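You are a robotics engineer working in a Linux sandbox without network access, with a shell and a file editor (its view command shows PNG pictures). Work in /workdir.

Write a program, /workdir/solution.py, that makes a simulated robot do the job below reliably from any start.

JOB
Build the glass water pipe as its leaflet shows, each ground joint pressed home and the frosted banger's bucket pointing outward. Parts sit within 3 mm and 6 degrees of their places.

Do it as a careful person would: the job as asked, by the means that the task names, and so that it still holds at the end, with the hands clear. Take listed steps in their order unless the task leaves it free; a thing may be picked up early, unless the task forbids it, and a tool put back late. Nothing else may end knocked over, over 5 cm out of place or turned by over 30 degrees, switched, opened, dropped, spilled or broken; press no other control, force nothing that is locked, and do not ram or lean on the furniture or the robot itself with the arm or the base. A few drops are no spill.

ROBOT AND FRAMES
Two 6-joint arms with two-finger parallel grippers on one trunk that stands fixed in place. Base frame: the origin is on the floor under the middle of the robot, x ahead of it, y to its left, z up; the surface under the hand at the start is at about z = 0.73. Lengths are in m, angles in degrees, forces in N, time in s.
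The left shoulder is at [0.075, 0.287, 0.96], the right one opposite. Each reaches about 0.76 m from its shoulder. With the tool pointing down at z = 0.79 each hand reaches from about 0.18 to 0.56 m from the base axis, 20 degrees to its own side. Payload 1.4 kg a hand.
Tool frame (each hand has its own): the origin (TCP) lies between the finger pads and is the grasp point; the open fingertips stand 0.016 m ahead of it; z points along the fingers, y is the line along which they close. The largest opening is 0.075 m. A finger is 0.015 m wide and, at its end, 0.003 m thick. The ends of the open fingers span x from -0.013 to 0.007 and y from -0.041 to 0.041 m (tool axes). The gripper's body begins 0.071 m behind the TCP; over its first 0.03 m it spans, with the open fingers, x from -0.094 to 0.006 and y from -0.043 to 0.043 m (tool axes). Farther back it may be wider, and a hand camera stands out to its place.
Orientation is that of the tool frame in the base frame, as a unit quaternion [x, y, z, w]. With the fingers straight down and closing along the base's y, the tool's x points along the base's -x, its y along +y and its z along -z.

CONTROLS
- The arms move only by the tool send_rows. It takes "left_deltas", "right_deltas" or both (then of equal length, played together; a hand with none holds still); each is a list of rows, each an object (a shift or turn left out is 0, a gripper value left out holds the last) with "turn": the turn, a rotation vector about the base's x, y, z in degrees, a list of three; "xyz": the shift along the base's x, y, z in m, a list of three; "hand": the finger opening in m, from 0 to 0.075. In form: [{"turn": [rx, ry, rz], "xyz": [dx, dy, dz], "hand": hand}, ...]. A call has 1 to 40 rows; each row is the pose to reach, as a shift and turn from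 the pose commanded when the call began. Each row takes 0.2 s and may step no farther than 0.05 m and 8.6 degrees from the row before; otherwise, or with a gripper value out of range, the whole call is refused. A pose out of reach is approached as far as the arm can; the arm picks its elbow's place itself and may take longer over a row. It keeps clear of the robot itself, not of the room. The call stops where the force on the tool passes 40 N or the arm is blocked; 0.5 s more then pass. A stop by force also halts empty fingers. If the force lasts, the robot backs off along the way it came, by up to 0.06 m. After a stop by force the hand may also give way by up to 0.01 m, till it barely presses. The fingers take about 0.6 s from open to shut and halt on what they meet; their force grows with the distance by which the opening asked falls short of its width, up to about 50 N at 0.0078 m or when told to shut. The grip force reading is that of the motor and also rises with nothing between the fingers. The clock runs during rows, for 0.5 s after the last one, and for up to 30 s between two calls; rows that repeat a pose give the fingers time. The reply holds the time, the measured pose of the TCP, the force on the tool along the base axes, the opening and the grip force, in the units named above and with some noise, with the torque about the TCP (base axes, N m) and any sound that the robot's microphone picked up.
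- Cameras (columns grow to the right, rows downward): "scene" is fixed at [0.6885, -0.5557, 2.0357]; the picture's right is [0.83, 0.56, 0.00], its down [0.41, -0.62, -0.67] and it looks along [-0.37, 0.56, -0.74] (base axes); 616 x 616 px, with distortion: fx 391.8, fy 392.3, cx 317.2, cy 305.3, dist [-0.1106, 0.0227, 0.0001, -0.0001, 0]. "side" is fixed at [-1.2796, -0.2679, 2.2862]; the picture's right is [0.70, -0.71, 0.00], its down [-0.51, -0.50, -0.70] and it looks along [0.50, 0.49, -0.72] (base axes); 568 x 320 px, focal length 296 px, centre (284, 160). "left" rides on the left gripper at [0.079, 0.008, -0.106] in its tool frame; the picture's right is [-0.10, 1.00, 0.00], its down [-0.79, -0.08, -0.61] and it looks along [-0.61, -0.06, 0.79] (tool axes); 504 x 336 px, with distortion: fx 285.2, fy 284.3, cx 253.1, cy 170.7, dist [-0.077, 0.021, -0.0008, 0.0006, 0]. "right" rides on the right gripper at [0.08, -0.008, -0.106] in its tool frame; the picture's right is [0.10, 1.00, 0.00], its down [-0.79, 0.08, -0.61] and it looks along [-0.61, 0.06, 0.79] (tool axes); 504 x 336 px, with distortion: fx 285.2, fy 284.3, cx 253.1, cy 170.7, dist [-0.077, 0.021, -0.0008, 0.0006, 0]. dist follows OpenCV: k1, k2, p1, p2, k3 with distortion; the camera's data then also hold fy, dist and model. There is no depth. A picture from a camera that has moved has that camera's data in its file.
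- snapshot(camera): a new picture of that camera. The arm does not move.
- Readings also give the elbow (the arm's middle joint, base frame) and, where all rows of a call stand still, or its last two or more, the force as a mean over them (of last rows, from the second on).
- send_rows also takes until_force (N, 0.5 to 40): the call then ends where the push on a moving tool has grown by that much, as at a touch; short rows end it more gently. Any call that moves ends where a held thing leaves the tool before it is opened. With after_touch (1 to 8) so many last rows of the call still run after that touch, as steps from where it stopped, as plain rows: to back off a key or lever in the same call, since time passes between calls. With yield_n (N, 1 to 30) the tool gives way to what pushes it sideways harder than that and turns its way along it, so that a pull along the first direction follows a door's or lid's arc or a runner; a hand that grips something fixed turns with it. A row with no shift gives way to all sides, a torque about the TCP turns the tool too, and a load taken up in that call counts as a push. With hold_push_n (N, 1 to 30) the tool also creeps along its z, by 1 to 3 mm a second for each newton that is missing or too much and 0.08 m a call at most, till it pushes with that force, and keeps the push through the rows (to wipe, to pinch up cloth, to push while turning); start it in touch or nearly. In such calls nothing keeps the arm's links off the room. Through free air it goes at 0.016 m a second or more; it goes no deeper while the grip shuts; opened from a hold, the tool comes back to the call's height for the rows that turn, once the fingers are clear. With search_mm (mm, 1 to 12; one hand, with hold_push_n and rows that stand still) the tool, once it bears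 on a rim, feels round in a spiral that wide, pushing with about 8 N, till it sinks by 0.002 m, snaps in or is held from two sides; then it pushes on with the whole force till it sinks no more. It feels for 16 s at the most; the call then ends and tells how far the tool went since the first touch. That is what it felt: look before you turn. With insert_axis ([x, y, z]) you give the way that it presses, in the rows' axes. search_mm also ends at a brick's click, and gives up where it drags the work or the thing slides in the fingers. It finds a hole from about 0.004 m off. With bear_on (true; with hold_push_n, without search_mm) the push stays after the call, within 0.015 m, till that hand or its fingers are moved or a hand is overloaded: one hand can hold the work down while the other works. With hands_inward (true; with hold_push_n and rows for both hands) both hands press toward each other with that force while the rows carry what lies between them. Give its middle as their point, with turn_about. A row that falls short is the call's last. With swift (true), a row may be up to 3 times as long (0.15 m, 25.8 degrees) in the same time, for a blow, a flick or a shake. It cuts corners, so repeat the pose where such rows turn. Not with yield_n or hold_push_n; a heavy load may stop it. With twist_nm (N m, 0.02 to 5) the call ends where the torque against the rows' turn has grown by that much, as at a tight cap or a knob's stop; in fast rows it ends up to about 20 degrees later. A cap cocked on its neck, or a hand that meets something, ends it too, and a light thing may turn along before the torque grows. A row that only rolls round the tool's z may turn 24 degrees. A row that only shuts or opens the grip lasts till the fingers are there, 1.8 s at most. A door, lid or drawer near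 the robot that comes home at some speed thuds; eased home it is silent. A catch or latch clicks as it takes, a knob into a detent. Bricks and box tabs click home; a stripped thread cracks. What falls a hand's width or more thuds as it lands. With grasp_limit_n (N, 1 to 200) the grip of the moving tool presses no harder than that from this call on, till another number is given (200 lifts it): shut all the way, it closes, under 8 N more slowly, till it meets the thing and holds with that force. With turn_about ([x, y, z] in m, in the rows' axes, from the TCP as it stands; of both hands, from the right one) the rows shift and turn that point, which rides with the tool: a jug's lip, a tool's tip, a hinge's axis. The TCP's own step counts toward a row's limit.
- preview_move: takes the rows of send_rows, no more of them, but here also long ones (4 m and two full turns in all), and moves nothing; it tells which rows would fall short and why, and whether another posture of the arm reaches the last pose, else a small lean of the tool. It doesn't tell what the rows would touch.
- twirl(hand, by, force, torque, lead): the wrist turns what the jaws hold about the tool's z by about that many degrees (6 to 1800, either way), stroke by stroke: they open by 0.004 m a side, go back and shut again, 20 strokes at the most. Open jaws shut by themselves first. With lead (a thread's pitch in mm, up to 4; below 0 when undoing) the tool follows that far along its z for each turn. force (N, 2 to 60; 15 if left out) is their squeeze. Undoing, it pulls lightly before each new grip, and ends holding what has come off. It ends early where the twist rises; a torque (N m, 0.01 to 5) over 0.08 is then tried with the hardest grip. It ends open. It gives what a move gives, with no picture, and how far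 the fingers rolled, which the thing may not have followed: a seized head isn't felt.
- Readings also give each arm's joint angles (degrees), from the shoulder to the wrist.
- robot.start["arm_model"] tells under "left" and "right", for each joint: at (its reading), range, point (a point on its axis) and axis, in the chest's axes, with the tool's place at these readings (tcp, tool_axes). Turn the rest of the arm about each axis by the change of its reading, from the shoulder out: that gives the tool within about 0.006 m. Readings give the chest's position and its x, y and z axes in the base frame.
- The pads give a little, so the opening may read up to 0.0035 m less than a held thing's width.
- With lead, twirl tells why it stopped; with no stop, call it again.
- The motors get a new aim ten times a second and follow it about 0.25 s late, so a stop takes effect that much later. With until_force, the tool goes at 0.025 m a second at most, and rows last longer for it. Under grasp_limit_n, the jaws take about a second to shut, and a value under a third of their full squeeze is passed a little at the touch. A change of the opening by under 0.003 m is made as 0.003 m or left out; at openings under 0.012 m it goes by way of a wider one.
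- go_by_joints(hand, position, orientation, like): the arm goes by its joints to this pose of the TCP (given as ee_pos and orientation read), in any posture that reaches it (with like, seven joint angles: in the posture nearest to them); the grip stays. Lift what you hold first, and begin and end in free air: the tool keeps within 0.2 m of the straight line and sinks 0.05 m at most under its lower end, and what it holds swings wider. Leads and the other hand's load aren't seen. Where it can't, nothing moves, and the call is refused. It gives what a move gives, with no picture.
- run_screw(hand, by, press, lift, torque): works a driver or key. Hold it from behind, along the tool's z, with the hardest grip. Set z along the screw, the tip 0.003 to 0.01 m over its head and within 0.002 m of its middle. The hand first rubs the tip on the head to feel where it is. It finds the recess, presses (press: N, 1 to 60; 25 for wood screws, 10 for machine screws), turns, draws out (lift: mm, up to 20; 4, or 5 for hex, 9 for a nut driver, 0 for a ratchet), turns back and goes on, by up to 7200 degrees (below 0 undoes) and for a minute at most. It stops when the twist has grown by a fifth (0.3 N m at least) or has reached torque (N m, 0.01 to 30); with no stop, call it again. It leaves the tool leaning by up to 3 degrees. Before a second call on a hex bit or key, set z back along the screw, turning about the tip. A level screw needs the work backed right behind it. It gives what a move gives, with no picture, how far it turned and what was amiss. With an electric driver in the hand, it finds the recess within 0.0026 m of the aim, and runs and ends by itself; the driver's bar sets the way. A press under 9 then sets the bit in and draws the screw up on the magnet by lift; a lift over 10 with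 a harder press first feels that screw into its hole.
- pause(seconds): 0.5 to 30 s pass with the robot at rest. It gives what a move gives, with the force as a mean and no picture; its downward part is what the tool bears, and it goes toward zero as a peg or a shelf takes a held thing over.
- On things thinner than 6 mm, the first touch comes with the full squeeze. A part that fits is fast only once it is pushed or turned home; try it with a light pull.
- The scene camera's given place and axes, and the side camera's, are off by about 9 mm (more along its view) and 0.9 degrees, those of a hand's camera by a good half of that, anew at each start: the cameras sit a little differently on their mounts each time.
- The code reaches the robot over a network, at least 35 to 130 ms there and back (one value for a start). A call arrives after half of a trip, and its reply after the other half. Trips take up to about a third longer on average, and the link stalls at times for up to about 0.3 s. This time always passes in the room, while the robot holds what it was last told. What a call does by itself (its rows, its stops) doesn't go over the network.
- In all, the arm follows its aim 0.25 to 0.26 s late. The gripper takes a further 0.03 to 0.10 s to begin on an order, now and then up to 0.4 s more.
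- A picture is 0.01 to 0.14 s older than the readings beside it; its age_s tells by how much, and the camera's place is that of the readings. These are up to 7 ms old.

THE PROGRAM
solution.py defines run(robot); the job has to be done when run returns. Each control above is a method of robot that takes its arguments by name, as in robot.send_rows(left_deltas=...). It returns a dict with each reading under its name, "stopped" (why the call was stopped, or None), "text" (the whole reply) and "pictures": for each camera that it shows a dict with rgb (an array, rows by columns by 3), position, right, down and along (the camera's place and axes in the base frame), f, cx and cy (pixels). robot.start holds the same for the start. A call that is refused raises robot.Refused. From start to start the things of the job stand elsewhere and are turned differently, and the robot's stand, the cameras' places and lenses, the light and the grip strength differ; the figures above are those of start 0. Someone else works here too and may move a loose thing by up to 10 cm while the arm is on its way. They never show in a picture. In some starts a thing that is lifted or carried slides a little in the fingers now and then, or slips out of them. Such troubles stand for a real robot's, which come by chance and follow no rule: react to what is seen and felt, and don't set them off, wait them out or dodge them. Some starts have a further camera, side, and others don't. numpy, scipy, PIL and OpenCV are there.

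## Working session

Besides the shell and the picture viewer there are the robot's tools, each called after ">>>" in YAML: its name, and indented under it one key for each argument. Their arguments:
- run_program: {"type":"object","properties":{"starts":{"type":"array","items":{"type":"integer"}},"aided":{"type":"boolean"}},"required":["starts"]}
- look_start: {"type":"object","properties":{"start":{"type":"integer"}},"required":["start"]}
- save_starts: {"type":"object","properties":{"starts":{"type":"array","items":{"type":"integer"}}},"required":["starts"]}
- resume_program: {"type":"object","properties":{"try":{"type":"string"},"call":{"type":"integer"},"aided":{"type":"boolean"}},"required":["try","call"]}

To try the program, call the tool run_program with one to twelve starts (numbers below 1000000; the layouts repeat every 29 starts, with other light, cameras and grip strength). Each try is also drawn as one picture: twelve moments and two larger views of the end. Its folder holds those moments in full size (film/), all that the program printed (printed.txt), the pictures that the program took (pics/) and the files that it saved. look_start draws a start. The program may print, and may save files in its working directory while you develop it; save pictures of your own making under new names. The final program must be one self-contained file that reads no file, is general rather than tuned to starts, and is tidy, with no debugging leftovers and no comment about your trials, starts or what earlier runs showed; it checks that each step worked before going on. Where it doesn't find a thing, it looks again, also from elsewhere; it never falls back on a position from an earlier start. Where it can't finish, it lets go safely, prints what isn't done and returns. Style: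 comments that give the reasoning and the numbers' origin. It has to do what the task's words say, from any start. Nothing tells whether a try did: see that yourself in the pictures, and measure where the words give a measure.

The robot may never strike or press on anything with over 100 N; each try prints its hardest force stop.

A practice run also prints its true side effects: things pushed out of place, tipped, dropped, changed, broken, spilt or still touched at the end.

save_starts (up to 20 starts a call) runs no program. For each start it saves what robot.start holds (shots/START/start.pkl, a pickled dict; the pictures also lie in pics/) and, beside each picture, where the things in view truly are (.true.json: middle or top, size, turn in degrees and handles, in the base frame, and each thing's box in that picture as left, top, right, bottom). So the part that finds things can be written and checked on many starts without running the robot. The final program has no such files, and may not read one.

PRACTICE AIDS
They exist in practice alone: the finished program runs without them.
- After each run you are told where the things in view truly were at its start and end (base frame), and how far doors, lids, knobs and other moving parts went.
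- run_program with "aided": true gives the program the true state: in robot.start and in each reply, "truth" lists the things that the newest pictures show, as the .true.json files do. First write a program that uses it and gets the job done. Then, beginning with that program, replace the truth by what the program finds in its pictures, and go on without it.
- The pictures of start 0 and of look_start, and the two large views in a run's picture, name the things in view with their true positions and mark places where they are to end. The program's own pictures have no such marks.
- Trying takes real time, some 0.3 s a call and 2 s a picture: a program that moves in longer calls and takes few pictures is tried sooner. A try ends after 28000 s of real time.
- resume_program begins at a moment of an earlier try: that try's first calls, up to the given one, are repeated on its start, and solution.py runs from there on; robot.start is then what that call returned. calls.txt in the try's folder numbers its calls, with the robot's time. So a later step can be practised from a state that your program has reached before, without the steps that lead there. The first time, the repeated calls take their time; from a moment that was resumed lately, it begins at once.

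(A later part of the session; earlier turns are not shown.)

```bash
cd /workdir; cat > src/30_solids.py <<'E'
# ----------------------------------------------------------------------------- solids
# Each solid can give its outline as seen from a place, the distance along rays to it and the
# clearance of points from it. All three work in the solid's own frame.

class Lathe:
    """Solid of revolution about z, from (height, radius) pairs in mm."""

    def __init__(self, look, profile, pose=None):
        self.look, self.pose = look, frame() if pose is None else pose
        self.z, self.r = (np.array(profile, float) * MM).T
        sloped = np.flatnonzero(np.diff(self.z) > 1e-6)
        self.z0, self.z1, self.r0 = self.z[sloped], self.z[sloped + 1], self.r[sloped]
        self.slope = (self.r[sloped + 1] - self.r0) / (self.z1 - self.z0)
        self.middle = UP * (self.z[0] + self.z[-1]) / 2
        self.radius = np.hypot(self.z - self.middle[2], self.r).max()

    def outline(self, eye, spacing):
        """Points that may lie on the outline, with the outline's direction and an outward direction."""
        cosine = (self.r0 + self.slope * (eye[2] - self.z0)) / max(np.hypot(*eye[:2]), 1e-9)
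        rows = []
        for z0, z1, r0, slope, c in zip(self.z0, self.z1, self.r0, self.slope, cosine):
            count = int(round(np.hypot(1, slope) * (z1 - z0) / spacing))
            for sign in (-1, 1) if abs(c) < 1 and count else ():
                dz = (np.arange(count) + 0.5) / count * (z1 - z0)
                rows.append(np.broadcast_arrays(z0 + dz, r0 + slope * dz, heading(eye) + sign * np.arccos(c), slope, 0))
        for z, r in zip(self.z, self.r):
            count = max(int(2 * np.pi * r / spacing), 6)
            rows.append(np.broadcast_arrays(z, r, (np.arange(count) + 0.5) * 2 * np.pi / count, 0, 1))
        z, r, angle, slope, is_rim = np.concatenate(rows, 1)
        c, s = np.cos(angle), np.sin(angle)
        along = np.where(is_rim[:, None] > 0, np.c_[-s, c, 0 * c], np.c_[slope * c, slope * s, 1 + 0 * c])
        points = np.c_[r * c, r * s, z]
        # A rim seen edge on has no outside of its own, so outward also means away from the middle.
        return points, along, np.c_[c, s, is_rim * np.sign(z - self.middle[2]) * 0.02]

    def hit(self, eye, rays):
        dz = np.where(abs(rays[:, 2:]) < 1e-9, 1e-9, rays[:, 2:])
        ta, tb = (self.z0 - eye[2]) / dz, (self.z1 - eye[2]) / dz
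        enter, leave = np.minimum(ta, tb), np.maximum(ta, tb)
        r_eye, r_rate = self.r0 + self.slope * (eye[2] - self.z0), self.slope * dz
        a = (rays[:, :2] ** 2).sum(1)[:, None] - r_rate ** 2
        b = (rays[:, :2] @ eye[:2])[:, None] - r_eye * r_rate
        c = eye[:2] @ eye[:2] - r_eye ** 2
        square = b * b - a * c
        wall = (-b - np.sqrt(np.maximum(square, 0))) / np.where(abs(a) < 1e-12, 1e-12, a)
        t = np.where((a * enter + 2 * b) * enter + c < 0, enter,
                     np.where((square > 0) & (wall > enter) & (wall < leave), wall, np.inf))
        return np.where(t > 0, t, np.inf).min(1)

    def clearance(self, points):
        z = points[:, 2:]
        nearest = np.clip(z, self.z0, self.z1)
        beside = np.hypot(points[:, :1], points[:, 1:2]) - self.r0 - self.slope * (nearest - self.z0)
        return np.where(z == nearest, beside, np.hypot(np.maximum(beside, 0), z - nearest)).min(1)


class Block:
    """Convex hull of corner points in mm."""

    def __init__(self, look, corners, pose=None):
        self.look, self.pose = look, frame() if pose is None else pose
        self.corners = np.array(corners, float) * MM
        hull = ConvexHull(self.corners)
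        self.planes = np.unique(hull.equations.round(7), axis=0)
        self.middle = (self.corners.min(0) + self.corners.max(0)) / 2
        self.radius = np.linalg.norm(self.corners - self.middle, axis=1).max()
        edges = [(np.delete(hull.simplices[f], k), hull.equations[[f, g]]) for f in range(hull.nsimplex)
                 for k, g in enumerate(hull.neighbors[f]) if f < g]
        self.ends = self.corners[np.array([edge[0] for edge in edges])]
        self.faces = np.array([edge[1] for edge in edges])

    def outline(self, eye, spacing):
        facing = self.faces @ np.append(eye, 1) > 0
        edges = np.flatnonzero(facing[:, 0] != facing[:, 1])
        along = self.ends[edges, 1] - self.ends[edges, 0]
        counts = np.ceil(np.linalg.norm(along, axis=1) / spacing).astype(int)
        which = np.repeat(np.arange(len(edges)), counts)
        share = (np.arange(len(which)) - (np.cumsum(counts) - counts)[which] + 0.5) / counts[which]
        points = self.ends[edges[which], 0] + share[:, None] * along[which]
        return points, unit(along[which]), self.faces[edges[which], :, :3].sum(1)

    def hit(self, eye, rays):
        rate = rays @ self.planes[:, :3].T
        t = -(self.planes @ np.append(eye, 1)) / np.where(abs(rate) < 1e-12, 1e-12, rate)
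        enter, leave = np.where(rate < 0, t, -np.inf).max(1), np.where(rate >= 0, t, np.inf).min(1)
        return np.where((enter < leave) & (enter > 0), enter, np.inf)

    def clearance(self, points):
        return (points @ self.planes[:, :3].T + self.planes[:, 3]).max(1)


def box(look, xs, ys, zs):
    return Block(look, [(x, y, z) for x in xs for y in ys for z in zs])


def rod(look, start, end, radius):
    start, end = np.array(start, float), np.array(end, float)
    length = np.linalg.norm(end - start)
    return Lathe(look, [(0, radius), (length, radius)], frame(start * MM, swing(UP, (end - start) / length)))


def first_hit(solids, pose, eye, rays):
    """Distance along each unit ray from eye to these solids, which stand at pose."""
    nearest = np.full(len(rays), np.inf)
    for solid in solids:
        back = inverse(pose @ solid.pose)
        origin, local = carry(back, eye), rays @ back[:3, :3].T
        toward = solid.middle - origin
        near = np.flatnonzero(toward @ toward - np.maximum(local @ toward, 0) ** 2 < solid.radius ** 2)
        if len(near):
            nearest[near] = np.minimum(nearest[near], solid.hit(origin, local[near]))
    return nearest


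def clearance_from(solids, pose, points, enough=0.06):
    """Distance of each point from these solids, not counted beyond enough."""
    nearest = np.full(len(points), enough)
    for solid in solids:
        place = pose @ solid.pose
        near = np.flatnonzero(((points - carry(place, solid.middle)) ** 2).sum(1) < (solid.radius + enough) ** 2)
        if len(near):
            nearest[near] = np.minimum(nearest[near], solid.clearance(carry(inverse(place), points[near])))
    return nearest


E
cat > src/40_kit.py <<'E'
# ----------------------------------------------------------------------------- the kit

TABLE_Z = 0.73
(BACKGROUND, ROBOT, BAMBOO, PLATE, CLEAR, RED, BLUE, GREEN, TEAL, PURPLE, AMBER, YELLOW, PINK, BLACK, IVORY,
 LEAFLET) = range(16)
RACK_TOP = 29 * MM
RACK = [box(BAMBOO, (-90, 90), (-100, 100), (4, 29))]
BASE = [Block(PLATE, [(sx * (23 + 25 * np.cos(a)), sy * (85 + 25 * np.sin(a)), z) for sx in (-1, 1) for sy in (-1, 1)
                      for a in np.linspace(0, np.pi / 2, 7) for z in (0, 10.7)]),
        Lathe(CLEAR, [(11, 34), (44, 34), (54, 26), (58, 18.5), (85, 18.5)]),
        Lathe(CLEAR, [(11, 14), (76, 14)], frame((0, 0.08, 0))),
        Lathe(CLEAR, [(11, 14), (76, 14)], frame((0, -0.08, 0))),
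        rod(CLEAR, (0, 33, 26), (0, 67, 26), 6), rod(CLEAR, (0, -33, 26), (0, -67, 26), 6)]
CHAMBER = [(0, 13), (21, 14), (21, 19), (27, 24), (51, 24), (51, 18.5), (81, 18.5)]
DIFFUSER = [(0, 12), (4, 12), (4, 4), (27, 4), (27, 6), (47, 6)]
SHAPES = {
    "long downstem": [Lathe(RED, [(0, 6), (35, 6), (35, 8), (56, 8.7), (56, 11.7), (81, 11.7)])],
    "small ash catcher": [Lathe(CLEAR, [(0, 6.5), (21, 7.2), (21, 19), (53, 19), (53, 12.5), (79, 12.5)])],
    "short downstem": [Lathe(BLUE, [(0, 6), (19, 6), (19, 8), (40, 8.7), (40, 11.7), (65, 11.7)])],
    "round bowl": [Lathe(YELLOW, [(0, 6.5), (21, 7.2), (21, 9), (34, 15.7), (49, 15.7)])],
    "bowl lid": [Lathe(BLACK, [(0, 10), (8, 10), (8, 16), (12, 16), (12, 6.7), (27, 6.7)])],
    "first diffuser": [Lathe(AMBER, DIFFUSER)],
    "second diffuser": [Lathe(AMBER, DIFFUSER)],
    "blue chamber": [Lathe(BLUE, CHAMBER)],
    "green chamber": [Lathe(GREEN, CHAMBER)],
    "straight mouthpiece": [Lathe(TEAL, [(0, 13), (21, 14), (21, 17), (84, 15), (93, 20), (99, 20)])],
    "reclaim catcher": [Lathe(PURPLE, [(0, 6.5), (21, 7.2), (21, 14.7), (43, 14.7), (43, 11), (67, 11)])],
    "frosted banger": [Lathe(CLEAR, [(0, 6.2), (21, 7), (21, 4.5), (36, 4.5)]),
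                       rod(CLEAR, (0, 0, 36), (0, -5, 43), 4.5), rod(CLEAR, (0, -5, 43), (0, -12, 45), 4.5),
                       rod(CLEAR, (0, -12, 45), (0, -34, 45), 4.5),
                       Lathe(CLEAR, [(25, 15), (55, 15)], frame((0, -0.046, 0)))],
    "banger liner": [Lathe(IVORY, [(0, 10), (25, 10), (25, 15), (37, 15)])],
    "bubble cap": [Lathe(PINK, [(0, 7), (8, 7), (8, 11), (15, 13.5), (22, 11.5), (27, 6), (40, 6)])],
}
# rack (1 left, -1 right), row, column, height of the foot
SLOTS = {"long downstem": (1, 1, -1, 4), "small ash catcher": (1, 1, 0, 8), "green chamber": (1, 1, 1, 8),
         "short downstem": (1, 0, -1, 4), "round bowl": (1, 0, 0, 8), "first diffuser": (1, -1, -1, 4),
         "bowl lid": (1, -1, 0, 21), "reclaim catcher": (-1, 1, 1, 8), "straight mouthpiece": (-1, 1, 0, 8),
         "blue chamber": (-1, 1, -1, 8), "frosted banger": (-1, 0, 1, 8), "banger liner": (-1, -1, 1, 4),
         "bubble cap": (-1, -1, 0, 21), "second diffuser": (-1, -1, -1, 4)}


def slot_pose(name):
    _, row, column, foot = SLOTS[name]
    return frame((0.062 * row, 0.068 * column, foot * MM))


E
cat > src/50_world.py <<'E'
# ----------------------------------------------------------------------------- the gripper

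# Camera in the tool's frame as the robot reports it: shift and rotation vector.
MOUNT = {1: (0.0794, 0.0077, -0.107, -0.4967, -0.5474, 1.6014), -1: (0.0797, -0.0077, -0.106, -0.5333, -0.484, 1.4153)}
# Edges of the left gripper's fingers that its camera sees against the background, triangulated
# from pictures at several openings: finger (sign of y), outward direction, corners in mm with y
# counted from that finger's face. The right gripper is the mirror image.
FINGER_EDGES = [
    (-1, (0, -1, 0), [(8.2, -1.7, 9.7), (8.2, -5.2, -10.5), (8.3, -6.1, -15.9), (8.5, -17.2, -42.9),
                      (8.4, -23.1, -56.4), (8.2, -23.2, -63.2)]),
    (1, (0, 1, 0), [(8.0, 2.2, 9.9), (8.1, 5.2, -7.8), (7.7, 6.8, -14.8), (6.6, 22.0, -48.5), (6.6, 23.0, -53.1),
                    (6.2, 23.4, -66.1)]),
    (-1, (0, 1, 0), [(5.5, -0.3, 14.9), (-6.4, -0.1, 13.9)]),
    (1, (0, -1, 0), [(6.7, 0.1, 14.1), (-6.1, 0.2, 15.2)]),
    (-1, (0, 1, 0), [(-8.9, -0.1, 9.8), (-17.4, -0.1, 0.2), (-30.1, -0.9, -13.9), (-46.8, -2.0, -32.3),
                     (-53.2, -2.4, -39.9)]),
    (1, (0, -1, 0), [(-9.4, 0.1, 9.9), (-17.4, 0.0, 0.1), (-29.5, 0.8, -13.3), (-43.3, 1.8, -28.3)]),
    (1, (0, 0, 1), [(8.3, -29.4, -65.9), (8.2, -13.3, -65.8)])]
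# Cross-sections of a finger in mm: place along z, x of its far edge, thickness.
FINGER_SECTIONS = [(14.5, -6.5, 1.4), (-14, -30, 6), (-52, -63, 22.5), (-71, -90, 23.3)]
FINGER = [[(x, y, z) for z, far, thick in pair for x, y in ((8, 0), (8, thick), (far, 0), (far, thick * 0.8))]
          for pair in zip(FINGER_SECTIONS, FINGER_SECTIONS[1:])]
FINGERS = {sign: [Block(ROBOT, np.array(piece) * (1, sign, 1)) for piece in FINGER] for sign in (-1, 1)}
HAND_BODY = [box(ROBOT, (-94, 7), (-43, 43), (-92, -71)), rod(ROBOT, (-44, 0, -92), (-44, 0, -200), 33)]


def hand_solids(side, opening):
    """The gripper as solids, each group with its place in the tool's frame."""
    return [(FINGERS[sign], frame((0, sign * opening / 2, 0))) for sign in (-1, 1)] + [(HAND_BODY, frame())]


def hand_spheres(side, opening):
    """The gripper with its camera as small spheres in the tool's frame: middles, radii, and which are fingertips."""
    z, far, thick = np.array(FINGER_SECTIONS[::-1]).T
    spheres = []
    for at in np.r_[15.5:-20:-5, -26:-72:-9]:
        edge = np.interp(at, z, far) - 2
        for x in np.linspace(8, edge, 2 + int((8 - edge) / 11)):
            for y in (0, np.interp(at, z, thick) + 0.5):
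                spheres += [(x, sign * (opening / 2 / MM + y), at, 0, 1) for sign in (-1, 1)]
    spheres += [(x, y, -82, 11, 0) for x in np.linspace(-84, -3, 6) for y in np.linspace(-36, 36, 5)]
    spheres += [(-44, 0, at, 36, 0) for at in (-115, -140, -166)]
    spheres += [(x, 0, -122, 7, 0) for x in (0, 20, 40, 60)] + [(85, 8 * side, -114, 20, 0)]
    spheres = np.array(spheres)
    return spheres[:, :3] * MM, spheres[:, 3] * MM, spheres[:, 4] > 0


# ----------------------------------------------------------------------------- what is where

class Body:
    """A rigid thing. Its pose is kept relative to what bears it: a rack, the part below or a hand."""

    def __init__(self, name, solids, first):
        self.name, self.solids, self.states = name, solids, slice(first, first + 6)
        self.parent, self.local = None, None

    @property
    def known(self):
        return self.local is not None and (self.parent is None or self.parent.known)

    @property
    def pose(self):
        return self.local if self.parent is None else self.parent.pose @ self.local

    def sensitivity(self, size):
        """How the body moves in the world with each of the estimated states."""
        out = np.zeros((6, size)) if self.parent is None else self.parent.sensitivity(size)
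        out[:, self.states] = adjoint(self.pose)
        return out

    def save(self):
        return self.local

    def restore(self, saved, step):
        self.local = None if saved is None else saved @ nudge(step)


class Arm:
    """An arm's readings and the errors in them: the camera's seat (6), then per joint a zero
    error (6), the give under the arm's weight (6) and the play that it happens to sit in (6)."""
    known = True
    PLAY = np.array([0.2, 0.08, 0.08, 0.15, 0.25, 0.25]) * DEG
    GIVE = np.array([0, 0.05, 0.0, 0.7, 0.7, 0]) * DEG
    SPREAD = np.r_[[5 * MM] * 3, [0.45 * DEG] * 3, [1.3 * DEG] * 6, np.array([0, 0.05, 0.08, 0.5, 0.5, 0]) * DEG, PLAY]

    def __init__(self, name, side, first):
        self.name, self.side, self.states = name, side, slice(first, first + 24)
        self.errors = np.r_[np.zeros(12), self.GIVE, np.zeros(6)]
        self.q = self.q_seen = self.read = self.reported_mount = self.opening = None

    def set_read(self, pose):
        self.read, self.q = pose, joints_for(self.side, pose)
        self.torques = gravity_torques(*forward(self.side, self.q))
        self.restore(self.errors, 0)

    def save(self):
        return self.errors

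    def restore(self, saved, step):
        self.errors = saved + step
        self.mount = nudge(np.array(MOUNT[self.side])) @ nudge(self.errors[:6])
        self.pose, self.points, self.axes = forward(self.side, self.q + self.slack(self.torques))

    def slack(self, torques):
        return self.errors[6:12] + self.errors[12:18] * torques + self.errors[18:]

    def reading_at(self, pose):
        """What the arm reads when its tool truly is at pose."""
        q = joints_for(self.side, pose)
        return forward(self.side, q - self.slack(gravity_torques(*forward(self.side, q))))[0]

    def sensitivity(self, size):
        out = np.zeros((6, size))
        joints = np.c_[np.cross(self.points, self.axes), self.axes].T
        out[:, self.states][:, 6:] = np.c_[joints, joints * self.torques, joints]
        return out

    @property
    def camera(self):
        return self.pose @ self.mount

    def camera_sensitivity(self, size):
        out = self.sensitivity(size)
        out[:, self.states][:, :6] = adjoint(self.camera)
        return out

    def finger_outline(self):
        rows = []
        for sign, outward, corners in FINGER_EDGES:
            corners = np.array(corners) * MM + (0, sign * self.opening / 2, 0)
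            for a, b in zip(corners, corners[1:]):
                count = int(np.clip(np.linalg.norm(b - a) / (2.5 * MM), 2, 8))
                rows += [np.r_[a + (k + 0.5) / count * (b - a), unit(b - a), outward] for k in range(count)]
        rows = np.array(rows) * np.tile((1, self.side, 1), 3)
        return rows[:, :3], rows[:, 3:6], rows[:, 6:]


class World:
    """All poses and the arms' errors in one Kalman filter that is fed with outlines in pictures."""

    def __init__(self):
        self.arms = {1: Arm("left", 1, 0), -1: Arm("right", -1, 24)}
        shapes = dict(SHAPES, **{"base": BASE, "left rack": RACK, "right rack": RACK})
        self.bodies = {name: Body(name, solids, 48 + 6 * k) for k, (name, solids) in enumerate(shapes.items())}
        self.base, self.racks = self.bodies["base"], {1: self.bodies["left rack"], -1: self.bodies["right rack"]}
        self.size = 48 + 6 * len(self.bodies)
        self.covariance = np.diag(np.r_[Arm.SPREAD, Arm.SPREAD, np.zeros(self.size - 48)] ** 2)
        self.nodes = list(self.arms.values()) + list(self.bodies.values())

    def known_bodies(self):
        return [body for body in self.bodies.values() if body.known]

    def put(self, body, parent, local, spread):
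        """Start afresh with this body at local, known to spread (m and rad in its own axes)."""
        body.parent, body.local = parent, local
        self.covariance[body.states] = 0
        self.covariance[:, body.states] = 0
        self.loosen(body, spread)

    def loosen(self, body, spread):
        spread = np.asarray(spread, float)
        spread = np.diag(spread) if spread.ndim == 1 else spread
        self.covariance[body.states, body.states] += spread @ spread.T

    def age(self, arm):
        """A joint that has moved by a degree or so has forgotten where in its play it sat."""
        moved = np.inf if arm.q_seen is None else abs(arm.q - arm.q_seen)
        keep, arm.q_seen = 0.97 * np.exp(-moved / (1.5 * DEG)) * np.ones(6), arm.q
        play = np.arange(arm.states.stop - 6, arm.states.stop)
        self.covariance[play] *= keep[:, None]
        self.covariance[:, play] *= keep
        self.covariance[play, play] += (1 - keep ** 2) * Arm.PLAY ** 2
        arm.restore(arm.errors * np.r_[np.ones(18), keep], 0)

    def screens(self):
        """Everything that can hide an outline, as (owner, solids, pose)."""
        out = [(body, body.solids, body.pose) for body in self.known_bodies()]
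        for arm in self.arms.values():
            out += [(arm, solids, arm.pose @ place) for solids, place in hand_solids(arm.side, arm.opening)]
        return out

    def outline(self, view, body, screens, spacing=4):
        """The visible outline of a body, a point each spacing pixels: world points, pixels, normals, looks."""
        camera, pose = view.arm.camera, body.pose
        eye, found = camera[:3, 3], []
        for solid in body.solids:
            place = pose @ solid.pose
            ahead = carry(inverse(camera) @ place, solid.middle)
            if ahead[2] + solid.radius < 0.02 or np.hypot(*ahead[:2]) - 1.6 * solid.radius > 1.2 * ahead[2]:
                continue
            step = spacing * max(np.linalg.norm(ahead), 0.08) / view.focal * (1.5 if isinstance(solid, Block) else 1)
            points, along, outward = solid.outline(carry(inverse(place), eye), step)
            found.append(np.c_[carry(place, points), along @ place[:3, :3].T, outward @ place[:3, :3].T,
                               np.full(len(points), solid.look)])
        found = np.concatenate(found + [np.zeros((0, 10))])
        pixels, normals, keep = view.normals(camera, found[:, :3], found[:, 3:6], found[:, 6:9])
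        found, pixels, normals = found[keep], pixels[keep], normals[keep]
        if len(found):
            keep = np.isinf(first_hit(body.solids, pose, eye, view.rays(camera, pixels + 0.4 * normals)))
            found, pixels, normals = found[keep], pixels[keep], normals[keep]
        if len(found):
            distance = np.tile(np.linalg.norm(found[:, :3] - eye, axis=1), 2)
            rays = view.rays(camera, np.r_[pixels + 2.5 * normals, pixels - 1.5 * normals])
            hidden = np.zeros(len(rays), bool)
            for owner, solids, place in screens:
                if owner is not body:
                    hidden |= first_hit(solids, place, eye, rays) < distance - 0.7 * MM
            keep = ~hidden.reshape(2, -1).any(0)
            found, pixels, normals = found[keep], pixels[keep], normals[keep]
        return found[:, :3], pixels, normals, found[:, 9].astype(int)

    def measure(self, view, body, screens, reach):
        """Pixel misfits of a body's outline (for an arm: its own fingers'), and how the states change them."""
        arm = view.arm
        if body is arm:
            points, along, outward = arm.finger_outline()
            pixels, normals, keep = view.normals(arm.mount, points, along, outward)
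            points, pixels, normals = carry(arm.pose, points[keep]), pixels[keep], normals[keep]
            looks = np.full(len(points), ROBOT)
        else:
            points, pixels, normals, looks = self.outline(view, body, screens)
        if len(points) < 4:
            return None
        misfit, seen = view.edges(pixels, normals, looks, reach)
        pull = view.gradients(arm.camera, points, normals)
        slopes = np.c_[pull, np.cross(points, pull)][seen]
        return misfit[seen], slopes, body.sensitivity(self.size) - arm.camera_sensitivity(self.size), len(points)

    def fit(self, sightings, reaches=(12, 6, 3), commit=True):
        """Update from (view, bodies) pairs, searching for each outline within ever fewer pixels."""
        saved = [node.save() for node in self.nodes]
        values, vectors = np.linalg.eigh(self.covariance)
        root = (vectors * np.sqrt(np.maximum(values, 0)))[:, values > 1e-14]
        step, information, quality = np.zeros(root.shape[1]), np.eye(root.shape[1]), {}
        for reach in reaches:
            screens, terms = self.screens(), {}
            for view, bodies in sightings:
                for body in bodies:
                    term = self.measure(view, body, screens, reach)
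                    if term is not None:
                        terms[view, body] = (term[0], term[1], term[2] @ root, term[3])
            start, scale = step, max(0.6, reach / 5)
            for _ in range(4):
                information, pull = np.eye(len(step)), -step
                for key, (misfit, slopes, chain, count) in terms.items():
                    left = misfit - slopes @ (chain @ (step - start))
                    # Neighbouring points share their errors: an outline counts as some 25 points at most.
                    weight = 1 / (1 + (left / scale) ** 2) ** 1.5 / (scale ** 2 * (1 + len(left) / 25))
                    information = information + chain.T @ (slopes.T @ (weight[:, None] * slopes)) @ chain
                    pull = pull + chain.T @ (slopes.T @ (weight * left))
                    quality[key] = ((abs(left) < 1.5).sum(), count)
                step = step + np.linalg.solve(information, pull)
            change = root @ step
            for node, before in zip(self.nodes, saved):
                node.restore(before, change[node.states])
        if commit:
            self.covariance = root @ np.linalg.solve(information, root.T)
        return quality, step @ step


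class Lens:
    """One picture of a hand's camera, with the way between points and pixels."""

    def __init__(self, arm, picture):
        self.arm, self.rgb = arm, picture["rgb"]
        self.focal, self.centre = picture["f"], np.array([picture["cx"], picture["cy"]])
        self.scale = np.array([picture["f"], picture.get("fy", picture["f"])])
        self.dist = np.array(picture.get("dist", np.zeros(5)), float)
        self.extent = np.array(self.rgb.shape[1::-1])

    def distort(self, flat):
        k1, k2, p1, p2, k3 = self.dist
        x, y = flat[..., 0], flat[..., 1]
        rr = np.minimum(x * x + y * y, 2.5)
        grow = 1 + rr * (k1 + rr * (k2 + rr * k3))
        return np.stack([x * grow + 2 * p1 * x * y + p2 * (rr + 2 * x * x),
                         y * grow + p1 * (rr + 2 * y * y) + 2 * p2 * x * y], -1)

    def project(self, camera, points):
        local = carry(inverse(camera), points)
        return self.distort(local[..., :2] / np.maximum(local[..., 2:], 1e-3)) * self.scale + self.centre

    def rays(self, camera, pixels):
        flat = bent = (pixels - self.centre) / self.scale
        for _ in range(4):
            flat = flat + bent - self.distort(flat)
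        return unit(np.c_[flat, np.ones(len(flat))] @ camera[:3, :3].T)

    def inside(self, pixels, border=3):
        return ((pixels > border) & (pixels < self.extent - 1 - border)).all(-1)

    def normals(self, camera, points, along, outward):
        """Pixels of outline points, their outward normals in the picture, and which are in view."""
        pixels = self.project(camera, points)
        normals = unit((self.project(camera, points + 1e-4 * along) - pixels)[:, ::-1] * (1e3, -1e3))
        normals *= np.where(((self.project(camera, points + 1e-4 * outward) - pixels) * normals).sum(1) < 0, -1, 1)[:, None]
        return pixels, normals, self.inside(pixels) & ((points - camera[:3, 3]) @ camera[:3, 2] > 0.02)

    def gradients(self, camera, points, normals):
        """Pixels that each point's picture moves along its normal for each metre that it moves."""
        moved = self.project(camera, points[:, None] + 1e-5 * np.eye(3)) - self.project(camera, points)[:, None]
        return (moved * normals[:, None]).sum(2) / 1e-5


def sample(image, pixels):
    pixels = np.asarray(pixels, np.float32)
    return cv2.remap(image, pixels[..., 0], pixels[..., 1], cv2.INTER_LINEAR, borderMode=cv2.BORDER_REPLICATE)


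E
cat > classic.py <<'E'
class ClassicView(Lens):
    """bootstrap edge finder: bamboo by hue, plate and fingers by darkness, the rest by colour step"""
    def __init__(s,arm,picture):
        super().__init__(arm,picture)
        f=s.f=cv2.GaussianBlur(s.rgb.astype('f'),(0,0),.6);s.lum=f.mean(2);s.white=np.percentile(s.lum,80)
        grey=f[(s.lum>np.percentile(s.lum,65))];w=np.median(grey/grey.mean(1,keepdims=True),0);w=np.clip(w,.85,1.15);g=(f/w).astype('f')
        s.Y=np.clip((g[...,0]-g[...,2])/(g.sum(2)+30)*5,0,1.1);s.Yl=g[...,0]-g[...,2]
    def edges(s,u,n,looks,L):
        t=np.arange(-L-3,L+3.01,.5);uv=u[:,None]+n[:,None]*t[:,None];N=len(u)
        lum=sample(s.lum,uv);dark=-np.clip(lum/s.white,.36,.7)*3
        isb=(looks==BAMBOO)[:,None];F=np.where(isb,sample(s.Y,uv),dark);Fl=np.where(isb,sample(s.Yl,uv),-lum)
        D=F[:,:-10]-F[:,10:];gr=np.maximum(Fl[:,:-1]-Fl[:,1:],0)
        other=~np.isin(looks,(BAMBOO,PLATE,ROBOT))
        if other.any():
            c=sample(s.f,uv);g=np.linalg.norm(c[:,2:]-c[:,:-2],axis=2)/s.white;g=np.c_[g,g[:,-1]]
            gr[other]=g[other]**2;D[other]=np.minimum(g[other,4:-5]*12,3)
        j=(D*(1-.3*abs(t[5:-5])/L)).argmax(1);ok=D[np.arange(N),j]>.4
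        idx=j[:,None]+np.arange(10);w=np.take_along_axis(gr,idx,1)**2
        w[other]*=np.exp(-(np.arange(10)-4.)**2/4)
        d=(w*(t[idx]+.25)).sum(1)/(w.sum(1)+1e-9)+np.where(other,.25,0)
        return d,ok&s.inside(u+n*d[:,None],1)
E
cat > src/60_motion.py <<'E'
# ----------------------------------------------------------------------------- moving and looking

class Hands:
    """The robot's controls in terms of true tool poses."""

    def __init__(self, robot, world):
        self.robot, self.world, self.aim = robot, world, {}
        self.note(robot.start)
        for arm in world.arms.values():
            self.aim[arm] = arm.read
            arm.reported_mount = inverse(arm.read) @ self.reported_camera(robot.start["pictures"][arm.name])

    @staticmethod
    def reported_camera(picture):
        axes = Rotation.from_matrix(np.c_[picture["right"], picture["down"], picture["along"]]).as_matrix()
        return frame(picture["position"], axes)

    def note(self, reply):
        self.reply = reply
        for arm in self.world.arms.values():
            arm.set_read(frame(reply[arm.name + "_ee_pos"],
                               Rotation.from_quat(reply[arm.name + "_orientation"]).as_matrix()))
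            arm.opening = reply[arm.name + "_opening"]
        return reply

    def force(self, arm):
        return np.array(self.reply[arm.name + "_contact_force"])

    def picture(self, arm):
        picture = self.robot.snapshot(camera=arm.name)["pictures"][arm.name]
        arm.set_read(self.reported_camera(picture) @ inverse(arm.reported_mount))
        self.world.age(arm)
        return View(arm, picture)

    def play(self, aims, openings=None, **options):
        """Send each arm through its list of commanded poses, a row each."""
        openings = openings or {}
        for first in range(0, max(map(len, aims.values())), 40):
            count = min(40, max(map(len, aims.values())) - first)
            rows, last = {}, {}
            for arm, poses in aims.items():
                poses = [poses[min(first + k, len(poses) - 1)] for k in range(count)]
                start, last[arm] = self.aim[arm], poses[-1]
                extra = {"hand": float(openings[arm])} if arm in openings else {}
                rows[arm.name + "_deltas"] = [
                    dict(extra, xyz=(pose - start)[:3, 3].tolist(),
                         turn=(rotvec_of(pose[:3, :3] @ start[:3, :3].T) / DEG).tolist()) for pose in poses]
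            reply = self.note(self.robot.send_rows(**rows, **options))
            for arm in aims:
                self.aim[arm] = arm.read if reply["stopped"] else last[arm]
            if reply["stopped"]:
                break
        return reply

    def steps(self, arm, poses, stride=0.045, swivel=8 * DEG):
        """Rows along straight lines through these true poses."""
        rows, at = [], self.aim[arm]
        for pose in poses:
            goal = arm.reading_at(pose)
            distance, angle = apart(at, goal)
            count = int(max(1, np.ceil(distance / stride), np.ceil(angle / swivel)))
            rows += [blend(at, goal, (k + 1) / count) for k in range(count)]
            at = goal
        return rows

    def move(self, arm, *poses, opening=None, stride=0.045, **options):
        rows = self.steps(arm, poses, stride)
        return self.play({arm: rows + rows[-1:]}, None if opening is None else {arm: opening}, **options)

    def settle(self, arm, pose, within=0.8 * MM, tries=3):
        """Friction leaves the tool short of its command: add what is missing until it is there."""
        for _ in range(tries):
            goal, aim = arm.reading_at(pose), self.aim[arm]
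            miss, twist = (goal - arm.read)[:3, 3], rotvec_of(goal[:3, :3] @ arm.read[:3, :3].T)
            if np.linalg.norm(miss * (1, 1, 0.5)) < within and np.linalg.norm(twist) < 1.2 * DEG:
                break
            goal = frame(aim[:3, 3] + miss, turn(0.7 * twist) @ aim[:3, :3])
            count = int(max(1, np.ceil(np.linalg.norm(miss) / 0.02), np.ceil(np.linalg.norm(twist) / (6 * DEG))))
            self.play({arm: [blend(aim, goal, (k + 1) / count) for k in range(count)]})

    def grip(self, arm, opening, **options):
        return self.play({arm: [self.aim[arm]] * 2}, {arm: opening}, **options)


E
cat > devrec.py <<'E'
# ---- development recorder (not part of the final program)
import pickle,time,zlib
REC=[]
def snapshot_state(world):
    return dict(arms={s:dict(errors=a.errors.copy(),read=a.read.copy(),opening=a.opening) for s,a in world.arms.items()},
        bodies={n:(None if b.parent is None else b.parent.name,None if b.local is None else b.local.copy()) for n,b in world.bodies.items()})
class Spy:
    def __init__(s,robot): s._r=robot;s.start=robot.start;s.Refused=robot.Refused;s.truth={};s.see(robot.start);s.n=0;s.world=None;s.tag='';s.clock=0
    def see(s,r):
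        if r.get('truth') is not None: s.last_truth=r['truth']
        for t in r.get('truth') or []:
            n=t['name']
            s.truth[n]=t
    def __getattr__(s,name):
        f=getattr(s._r,name)
        def g(**k):
            before=None if s.world is None else snapshot_state(s.world)
            r=f(**k);s.see(r);s.n+=1;s.clock=r.get('clock',s.clock)
            e=dict(n=s.n,call=name,args=k,tag=s.tag,before=before,r={a:b for a,b in r.items() if a not in('pictures',)})
            if r.get('pictures'): e['pics']={c:{a:(b if a!='rgb' else cv2.imencode('.png',b)[1].tobytes()) for a,b in p.items()} for c,p in r['pictures'].items()}
            REC.append(e);return r
        return g
    def save(s):
        st={a:b for a,b in s.start.items() if a!='pictures'}
        pics={c:{a:(b if a!='rgb' else cv2.imencode('.png',b)[1].tobytes()) for a,b in p.items()} for c,p in s.start.get('pictures',{}).items() if c in('left','right')}
        pickle.dump(dict(start=st,pics=pics,rec=REC,end=None if s.world is None else snapshot_state(s.world)),open('rec.pkl','wb'))
def brief(r):
    keys=('clock','left_','right_','chest','head','left ','right ')
    return ' | '.join(l for l in r['text'].split('\n') if not l.startswith(keys))
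E
cat > e5.py <<'E'
View=ClassicView
GRIP={"long downstem":69,"small ash catcher":66,"short downstem":53,"round bowl":42,"bowl lid":22,"first diffuser":40,"second diffuser":40,"blue chamber":67,"green chamber":67,"straight mouthpiece":70,"reclaim catcher":56,"frosted banger":44,"banger liner":35,"bubble cap":34}
def setup(robot):
    w=World();H=Hands(robot,w);robot.world=w
    def put(b,n,z=TABLE_Z):
        t=robot.truth[n];w.put(b,None,upright((*t['centre'][:2],z),(t['yaw']+90)*DEG),[.4*MM,.4*MM,0,0,0,.3*DEG])
    for s,a in w.arms.items():
        H.move(a,frame((.36,.2*s,1.0),tool_axes(-.3*s,.05)))
    vs={s:H.picture(a) for s,a in w.arms.items()}
    put(w.base,'pipe base');put(w.racks[1],'first bamboo rack');put(w.racks[-1],'second bamboo rack')
    for n in SLOTS: w.put(w.bodies[n],w.racks[SLOTS[n][0]],slot_pose(n),[0]*6)
    for s,a in w.arms.items():
        print(w.fit([(vs[s],[a])],(40,30,20,10,5,3)));look(H,a,vs[s],(40,30,20,10,5,3))
    return w,H
def look(H,a,v=None,reaches=(14,8,4,3)):
    w=H.world;v=v or H.picture(a);p0=a.pose
    q,c=w.fit([(v,[w.base,*w.racks.values()])],reaches)
    print('   look',a.name,{k[1].name:(int(x),y) for k,(x,y) in q.items()},'chi %.1f'%c,'moved',np.round((a.pose-p0)[:3,3]*1e3,1));return v
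def run(robot):
    robot=Spy(robot)
    try: main(robot)
    finally: robot.save()
def pick(H,n,pitch=30,yaw=None,force=25):
    w=H.world;b=w.bodies[n];s=SLOTS[n][0];a=w.arms[s]
    c=np.array([0,-.046 if 'frosted' in n else 0,GRIP[n]*MM]);p=carry(b.pose,c)
    yaw=heading(p-(.06,.3*s,0)) if yaw is None else yaw
    if 'frosted' in n: yaw=heading(b.pose[:3,1])+0; yaw=heading(b.pose[:3,0])+s*-1.2
    op=min(.075,2*b.solids[-1].r.max()+.02)
    G=lambda:frame(carry(b.pose,c),tool_axes(yaw,pitch*DEG))
    H.move(a,shifted(G(),(0,0,.12)),opening=op);H.move(a,shifted(G(),(0,0,.045)));look(H,a);H.settle(a,shifted(G(),(0,0,.045)))
    H.move(a,G(),stride=.015);H.settle(a,G());look(H,a)
    r=H.grip(a,0,grasp_limit_n=force);look(H,a);print(n,'grip',a.opening,r[a.name+'_finger_force'],brief(r),np.round((inverse(a.pose)@b.pose@frame(c))[:3,3]*1e3,1))
    w.put(b,a,inverse(a.pose)@b.pose,[0]*6)
    r=H.move(a,shifted(a.pose,(0,0,.05)),stride=.015);print('  lift',brief(r),H.force(a));look(H,a);tell(H,b)
    return a,b
def tell(H,b):
    t=H.robot.truth.get(b.name if 'diffuser' not in b.name else 'honeycomb diffuser');mid=carry(b.pose,b.solids[0].middle)
    ts=[t for t in H.robot.last_truth if t['name']==(b.name if 'diffuser' not in b.name else 'honeycomb diffuser')]
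    if ts:
        t=min(ts,key=lambda t:np.linalg.norm(t['centre']-mid));print('   truth',b.name,t['centre'],'tilt',t['tilt'],'yaw',t['yaw'],t['foot_top_z'],'est-true',np.round((mid-t['centre'])*1e3,1),'est tilt %.1f'%(np.arccos(b.pose[2,2])/DEG))
def main(robot):
    w,H=setup(robot)
    for n in("long downstem","small ash catcher","green chamber","short downstem","round bowl","first diffuser","bowl lid","reclaim catcher","straight mouthpiece","frosted banger","banger liner","bubble cap"):
        robot.tag=n;s=SLOTS[n][0];o=w.arms[-s];b=w.bodies[n]
        a,b=pick(H,n);home=w.racks[s].pose@slot_pose(n);rel=inverse(b.local)
        up=shifted(a.pose,(0,0,.09));H.move(a,up)
        # show it to the other camera
        spot=np.array([.38,.03*s,1.0]);axes=tool_axes(-.2*s,30*DEG);tip=axes@b.local[:3,3]+axes@b.local[:3,:3]@b.solids[0].middle*.8
        H.move(a,frame(spot-tip,axes));robot.tag='own '+n;H.picture(a)
        oa=tool_axes(s*1.0,45*DEG);cam=frame((0,0,0),oa)@o.mount;d=cam[:3,:3]@unit(np.array([0,-.36,1]))
        H.move(o,frame(spot-.20*d-cam[:3,3],oa));robot.tag='show '+n;H.picture(o)
        H.move(o,frame(spot-.135*d-cam[:3,3],oa));H.picture(o);H.move(o,frame(spot-.20*d-cam[:3,3],oa),frame((.33,-.25*s,1.02),tool_axes(0,.3)))
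        robot.tag='back '+n
        H.move(a,up,shifted(home@rel,(0,0,.04)));look(H,a);home=w.racks[s].pose@slot_pose(n);H.settle(a,shifted(home@rel,(0,0,.035)));look(H,a);tell(H,b)
        r=H.move(a,shifted(home@rel,(0,0,-.003)),stride=.008,until_force=8);print('  back',brief(r),H.force(a),np.round((b.pose-home)[:3,3]*1e3,1))
        H.grip(a,min(.075,a.opening+.02));w.put(b,w.racks[s],slot_pose(n),[0]*6);H.move(a,shifted(a.pose,(0,0,.06)));look(H,a);tell(H,b);H.move(a,shifted(a.pose,(0,0,.06)))
E
cat > mk.sh <<'E'
#!/bin/bash
# development build: library + recorder + a script
cat src/[0-6]*.py classic.py devrec.py "$@" > solution.py; python3 -c "import ast;ast.parse(open('solution.py').read())"
E
./mk.sh e5.py; python3 - <<'E'
exec(open('/workdir/solution.py').read())
import time
st=pickle.load(open('/workdir/shots/0/start.pkl','rb'))
class Rb: start=st
w=World();H=Hands(Rb,w)
for b,p,y in((w.base,(.448,.02),0),(w.racks[1],(.407,.281),-2),(w.racks[-1],(.434,-.269),-13)): w.put(b,None,upright((*p,.73),y*DEG),[.4*MM,.4*MM,0,0,0,.3*DEG])
for n in SLOTS: w.put(w.bodies[n],w.racks[SLOTS[n][0]],slot_pose(n),[0]*6)
a=w.arms[1];v=View(a,st['pictures']['left']);t=time.time();print(w.fit([(v,[a])],(40,30,20,10,5,3)),time.time()-t);t=time.time();look(H,a,v,(40,30,20,10,5,3));print(time.time()-t,a.errors[:6],a.errors[6:12]/DEG)
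for s in(1,-1):
  spot=np.array([.38,.03*s,1.0]);o=w.arms[-s];oa=tool_axes(s*1.0,45*DEG);cam=frame((0,0,0),oa)@o.mount;d=cam[:3,:3]@unit(np.array([0,-.36,1]))
  for k in(.2,.135): T=frame(spot-k*d-cam[:3,3],oa);print(T[:3,3],reach_margin(-s,T)/DEG,d)
  print(reach_margin(s,frame(spot+(0,0,.03),tool_axes(-.2*s,30*DEG)))/DEG)
im=cv2.resize(v.rgb[...,::-1],None,fx=3,fy=3,interpolation=cv2.INTER_CUBIC);sc=w.screens()
for b in w.known_bodies():
    for u in w.outline(v,b,sc,2)[1]: cv2.circle(im,tuple(np.round(u*3+1).astype(int).tolist()),1,(0,255,255),-1)
cv2.imwrite('/tmp/a.png',im[::-1,::-1])
E
```

```text
({(<__main__.ClassicView object at 0x7f110eae0590>, <__main__.Arm object at 0x7f110eae01a0>): (np.int64(91), 107)}, np.float64(2.73285675120282)) 0.026593685150146484
   look left {'base': (81, 82), 'left rack': (58, 58), 'right rack': (35, 35)} chi 6.2 moved [-1.5  5.1 -1.7]
0.07150793075561523 [ 0.0020537  -0.00536546 -0.00409976  0.00553869 -0.00075612 -0.00269425] [ 0.34572025  0.1218031   0.23298251  0.52376017  0.99035871 -2.62526296]
[ 0.35335553 -0.00826622  1.07258478] 32.94546911961124 [ 0.45556047  0.76459935 -0.45590842]
[0.38296696 0.04143274 1.04295073] 29.867818649696545 [ 0.45556047  0.76459935 -0.45590842]
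25.330262455487798
[0.35430256 0.00223385 1.07728377] 31.751751321444537 [ 0.45317402 -0.76308735 -0.46079388]
[ 0.38375887 -0.04736683  1.04733217] 28.612108648008427 [ 0.45317402 -0.76308735 -0.46079388]
25.330262455487798
```

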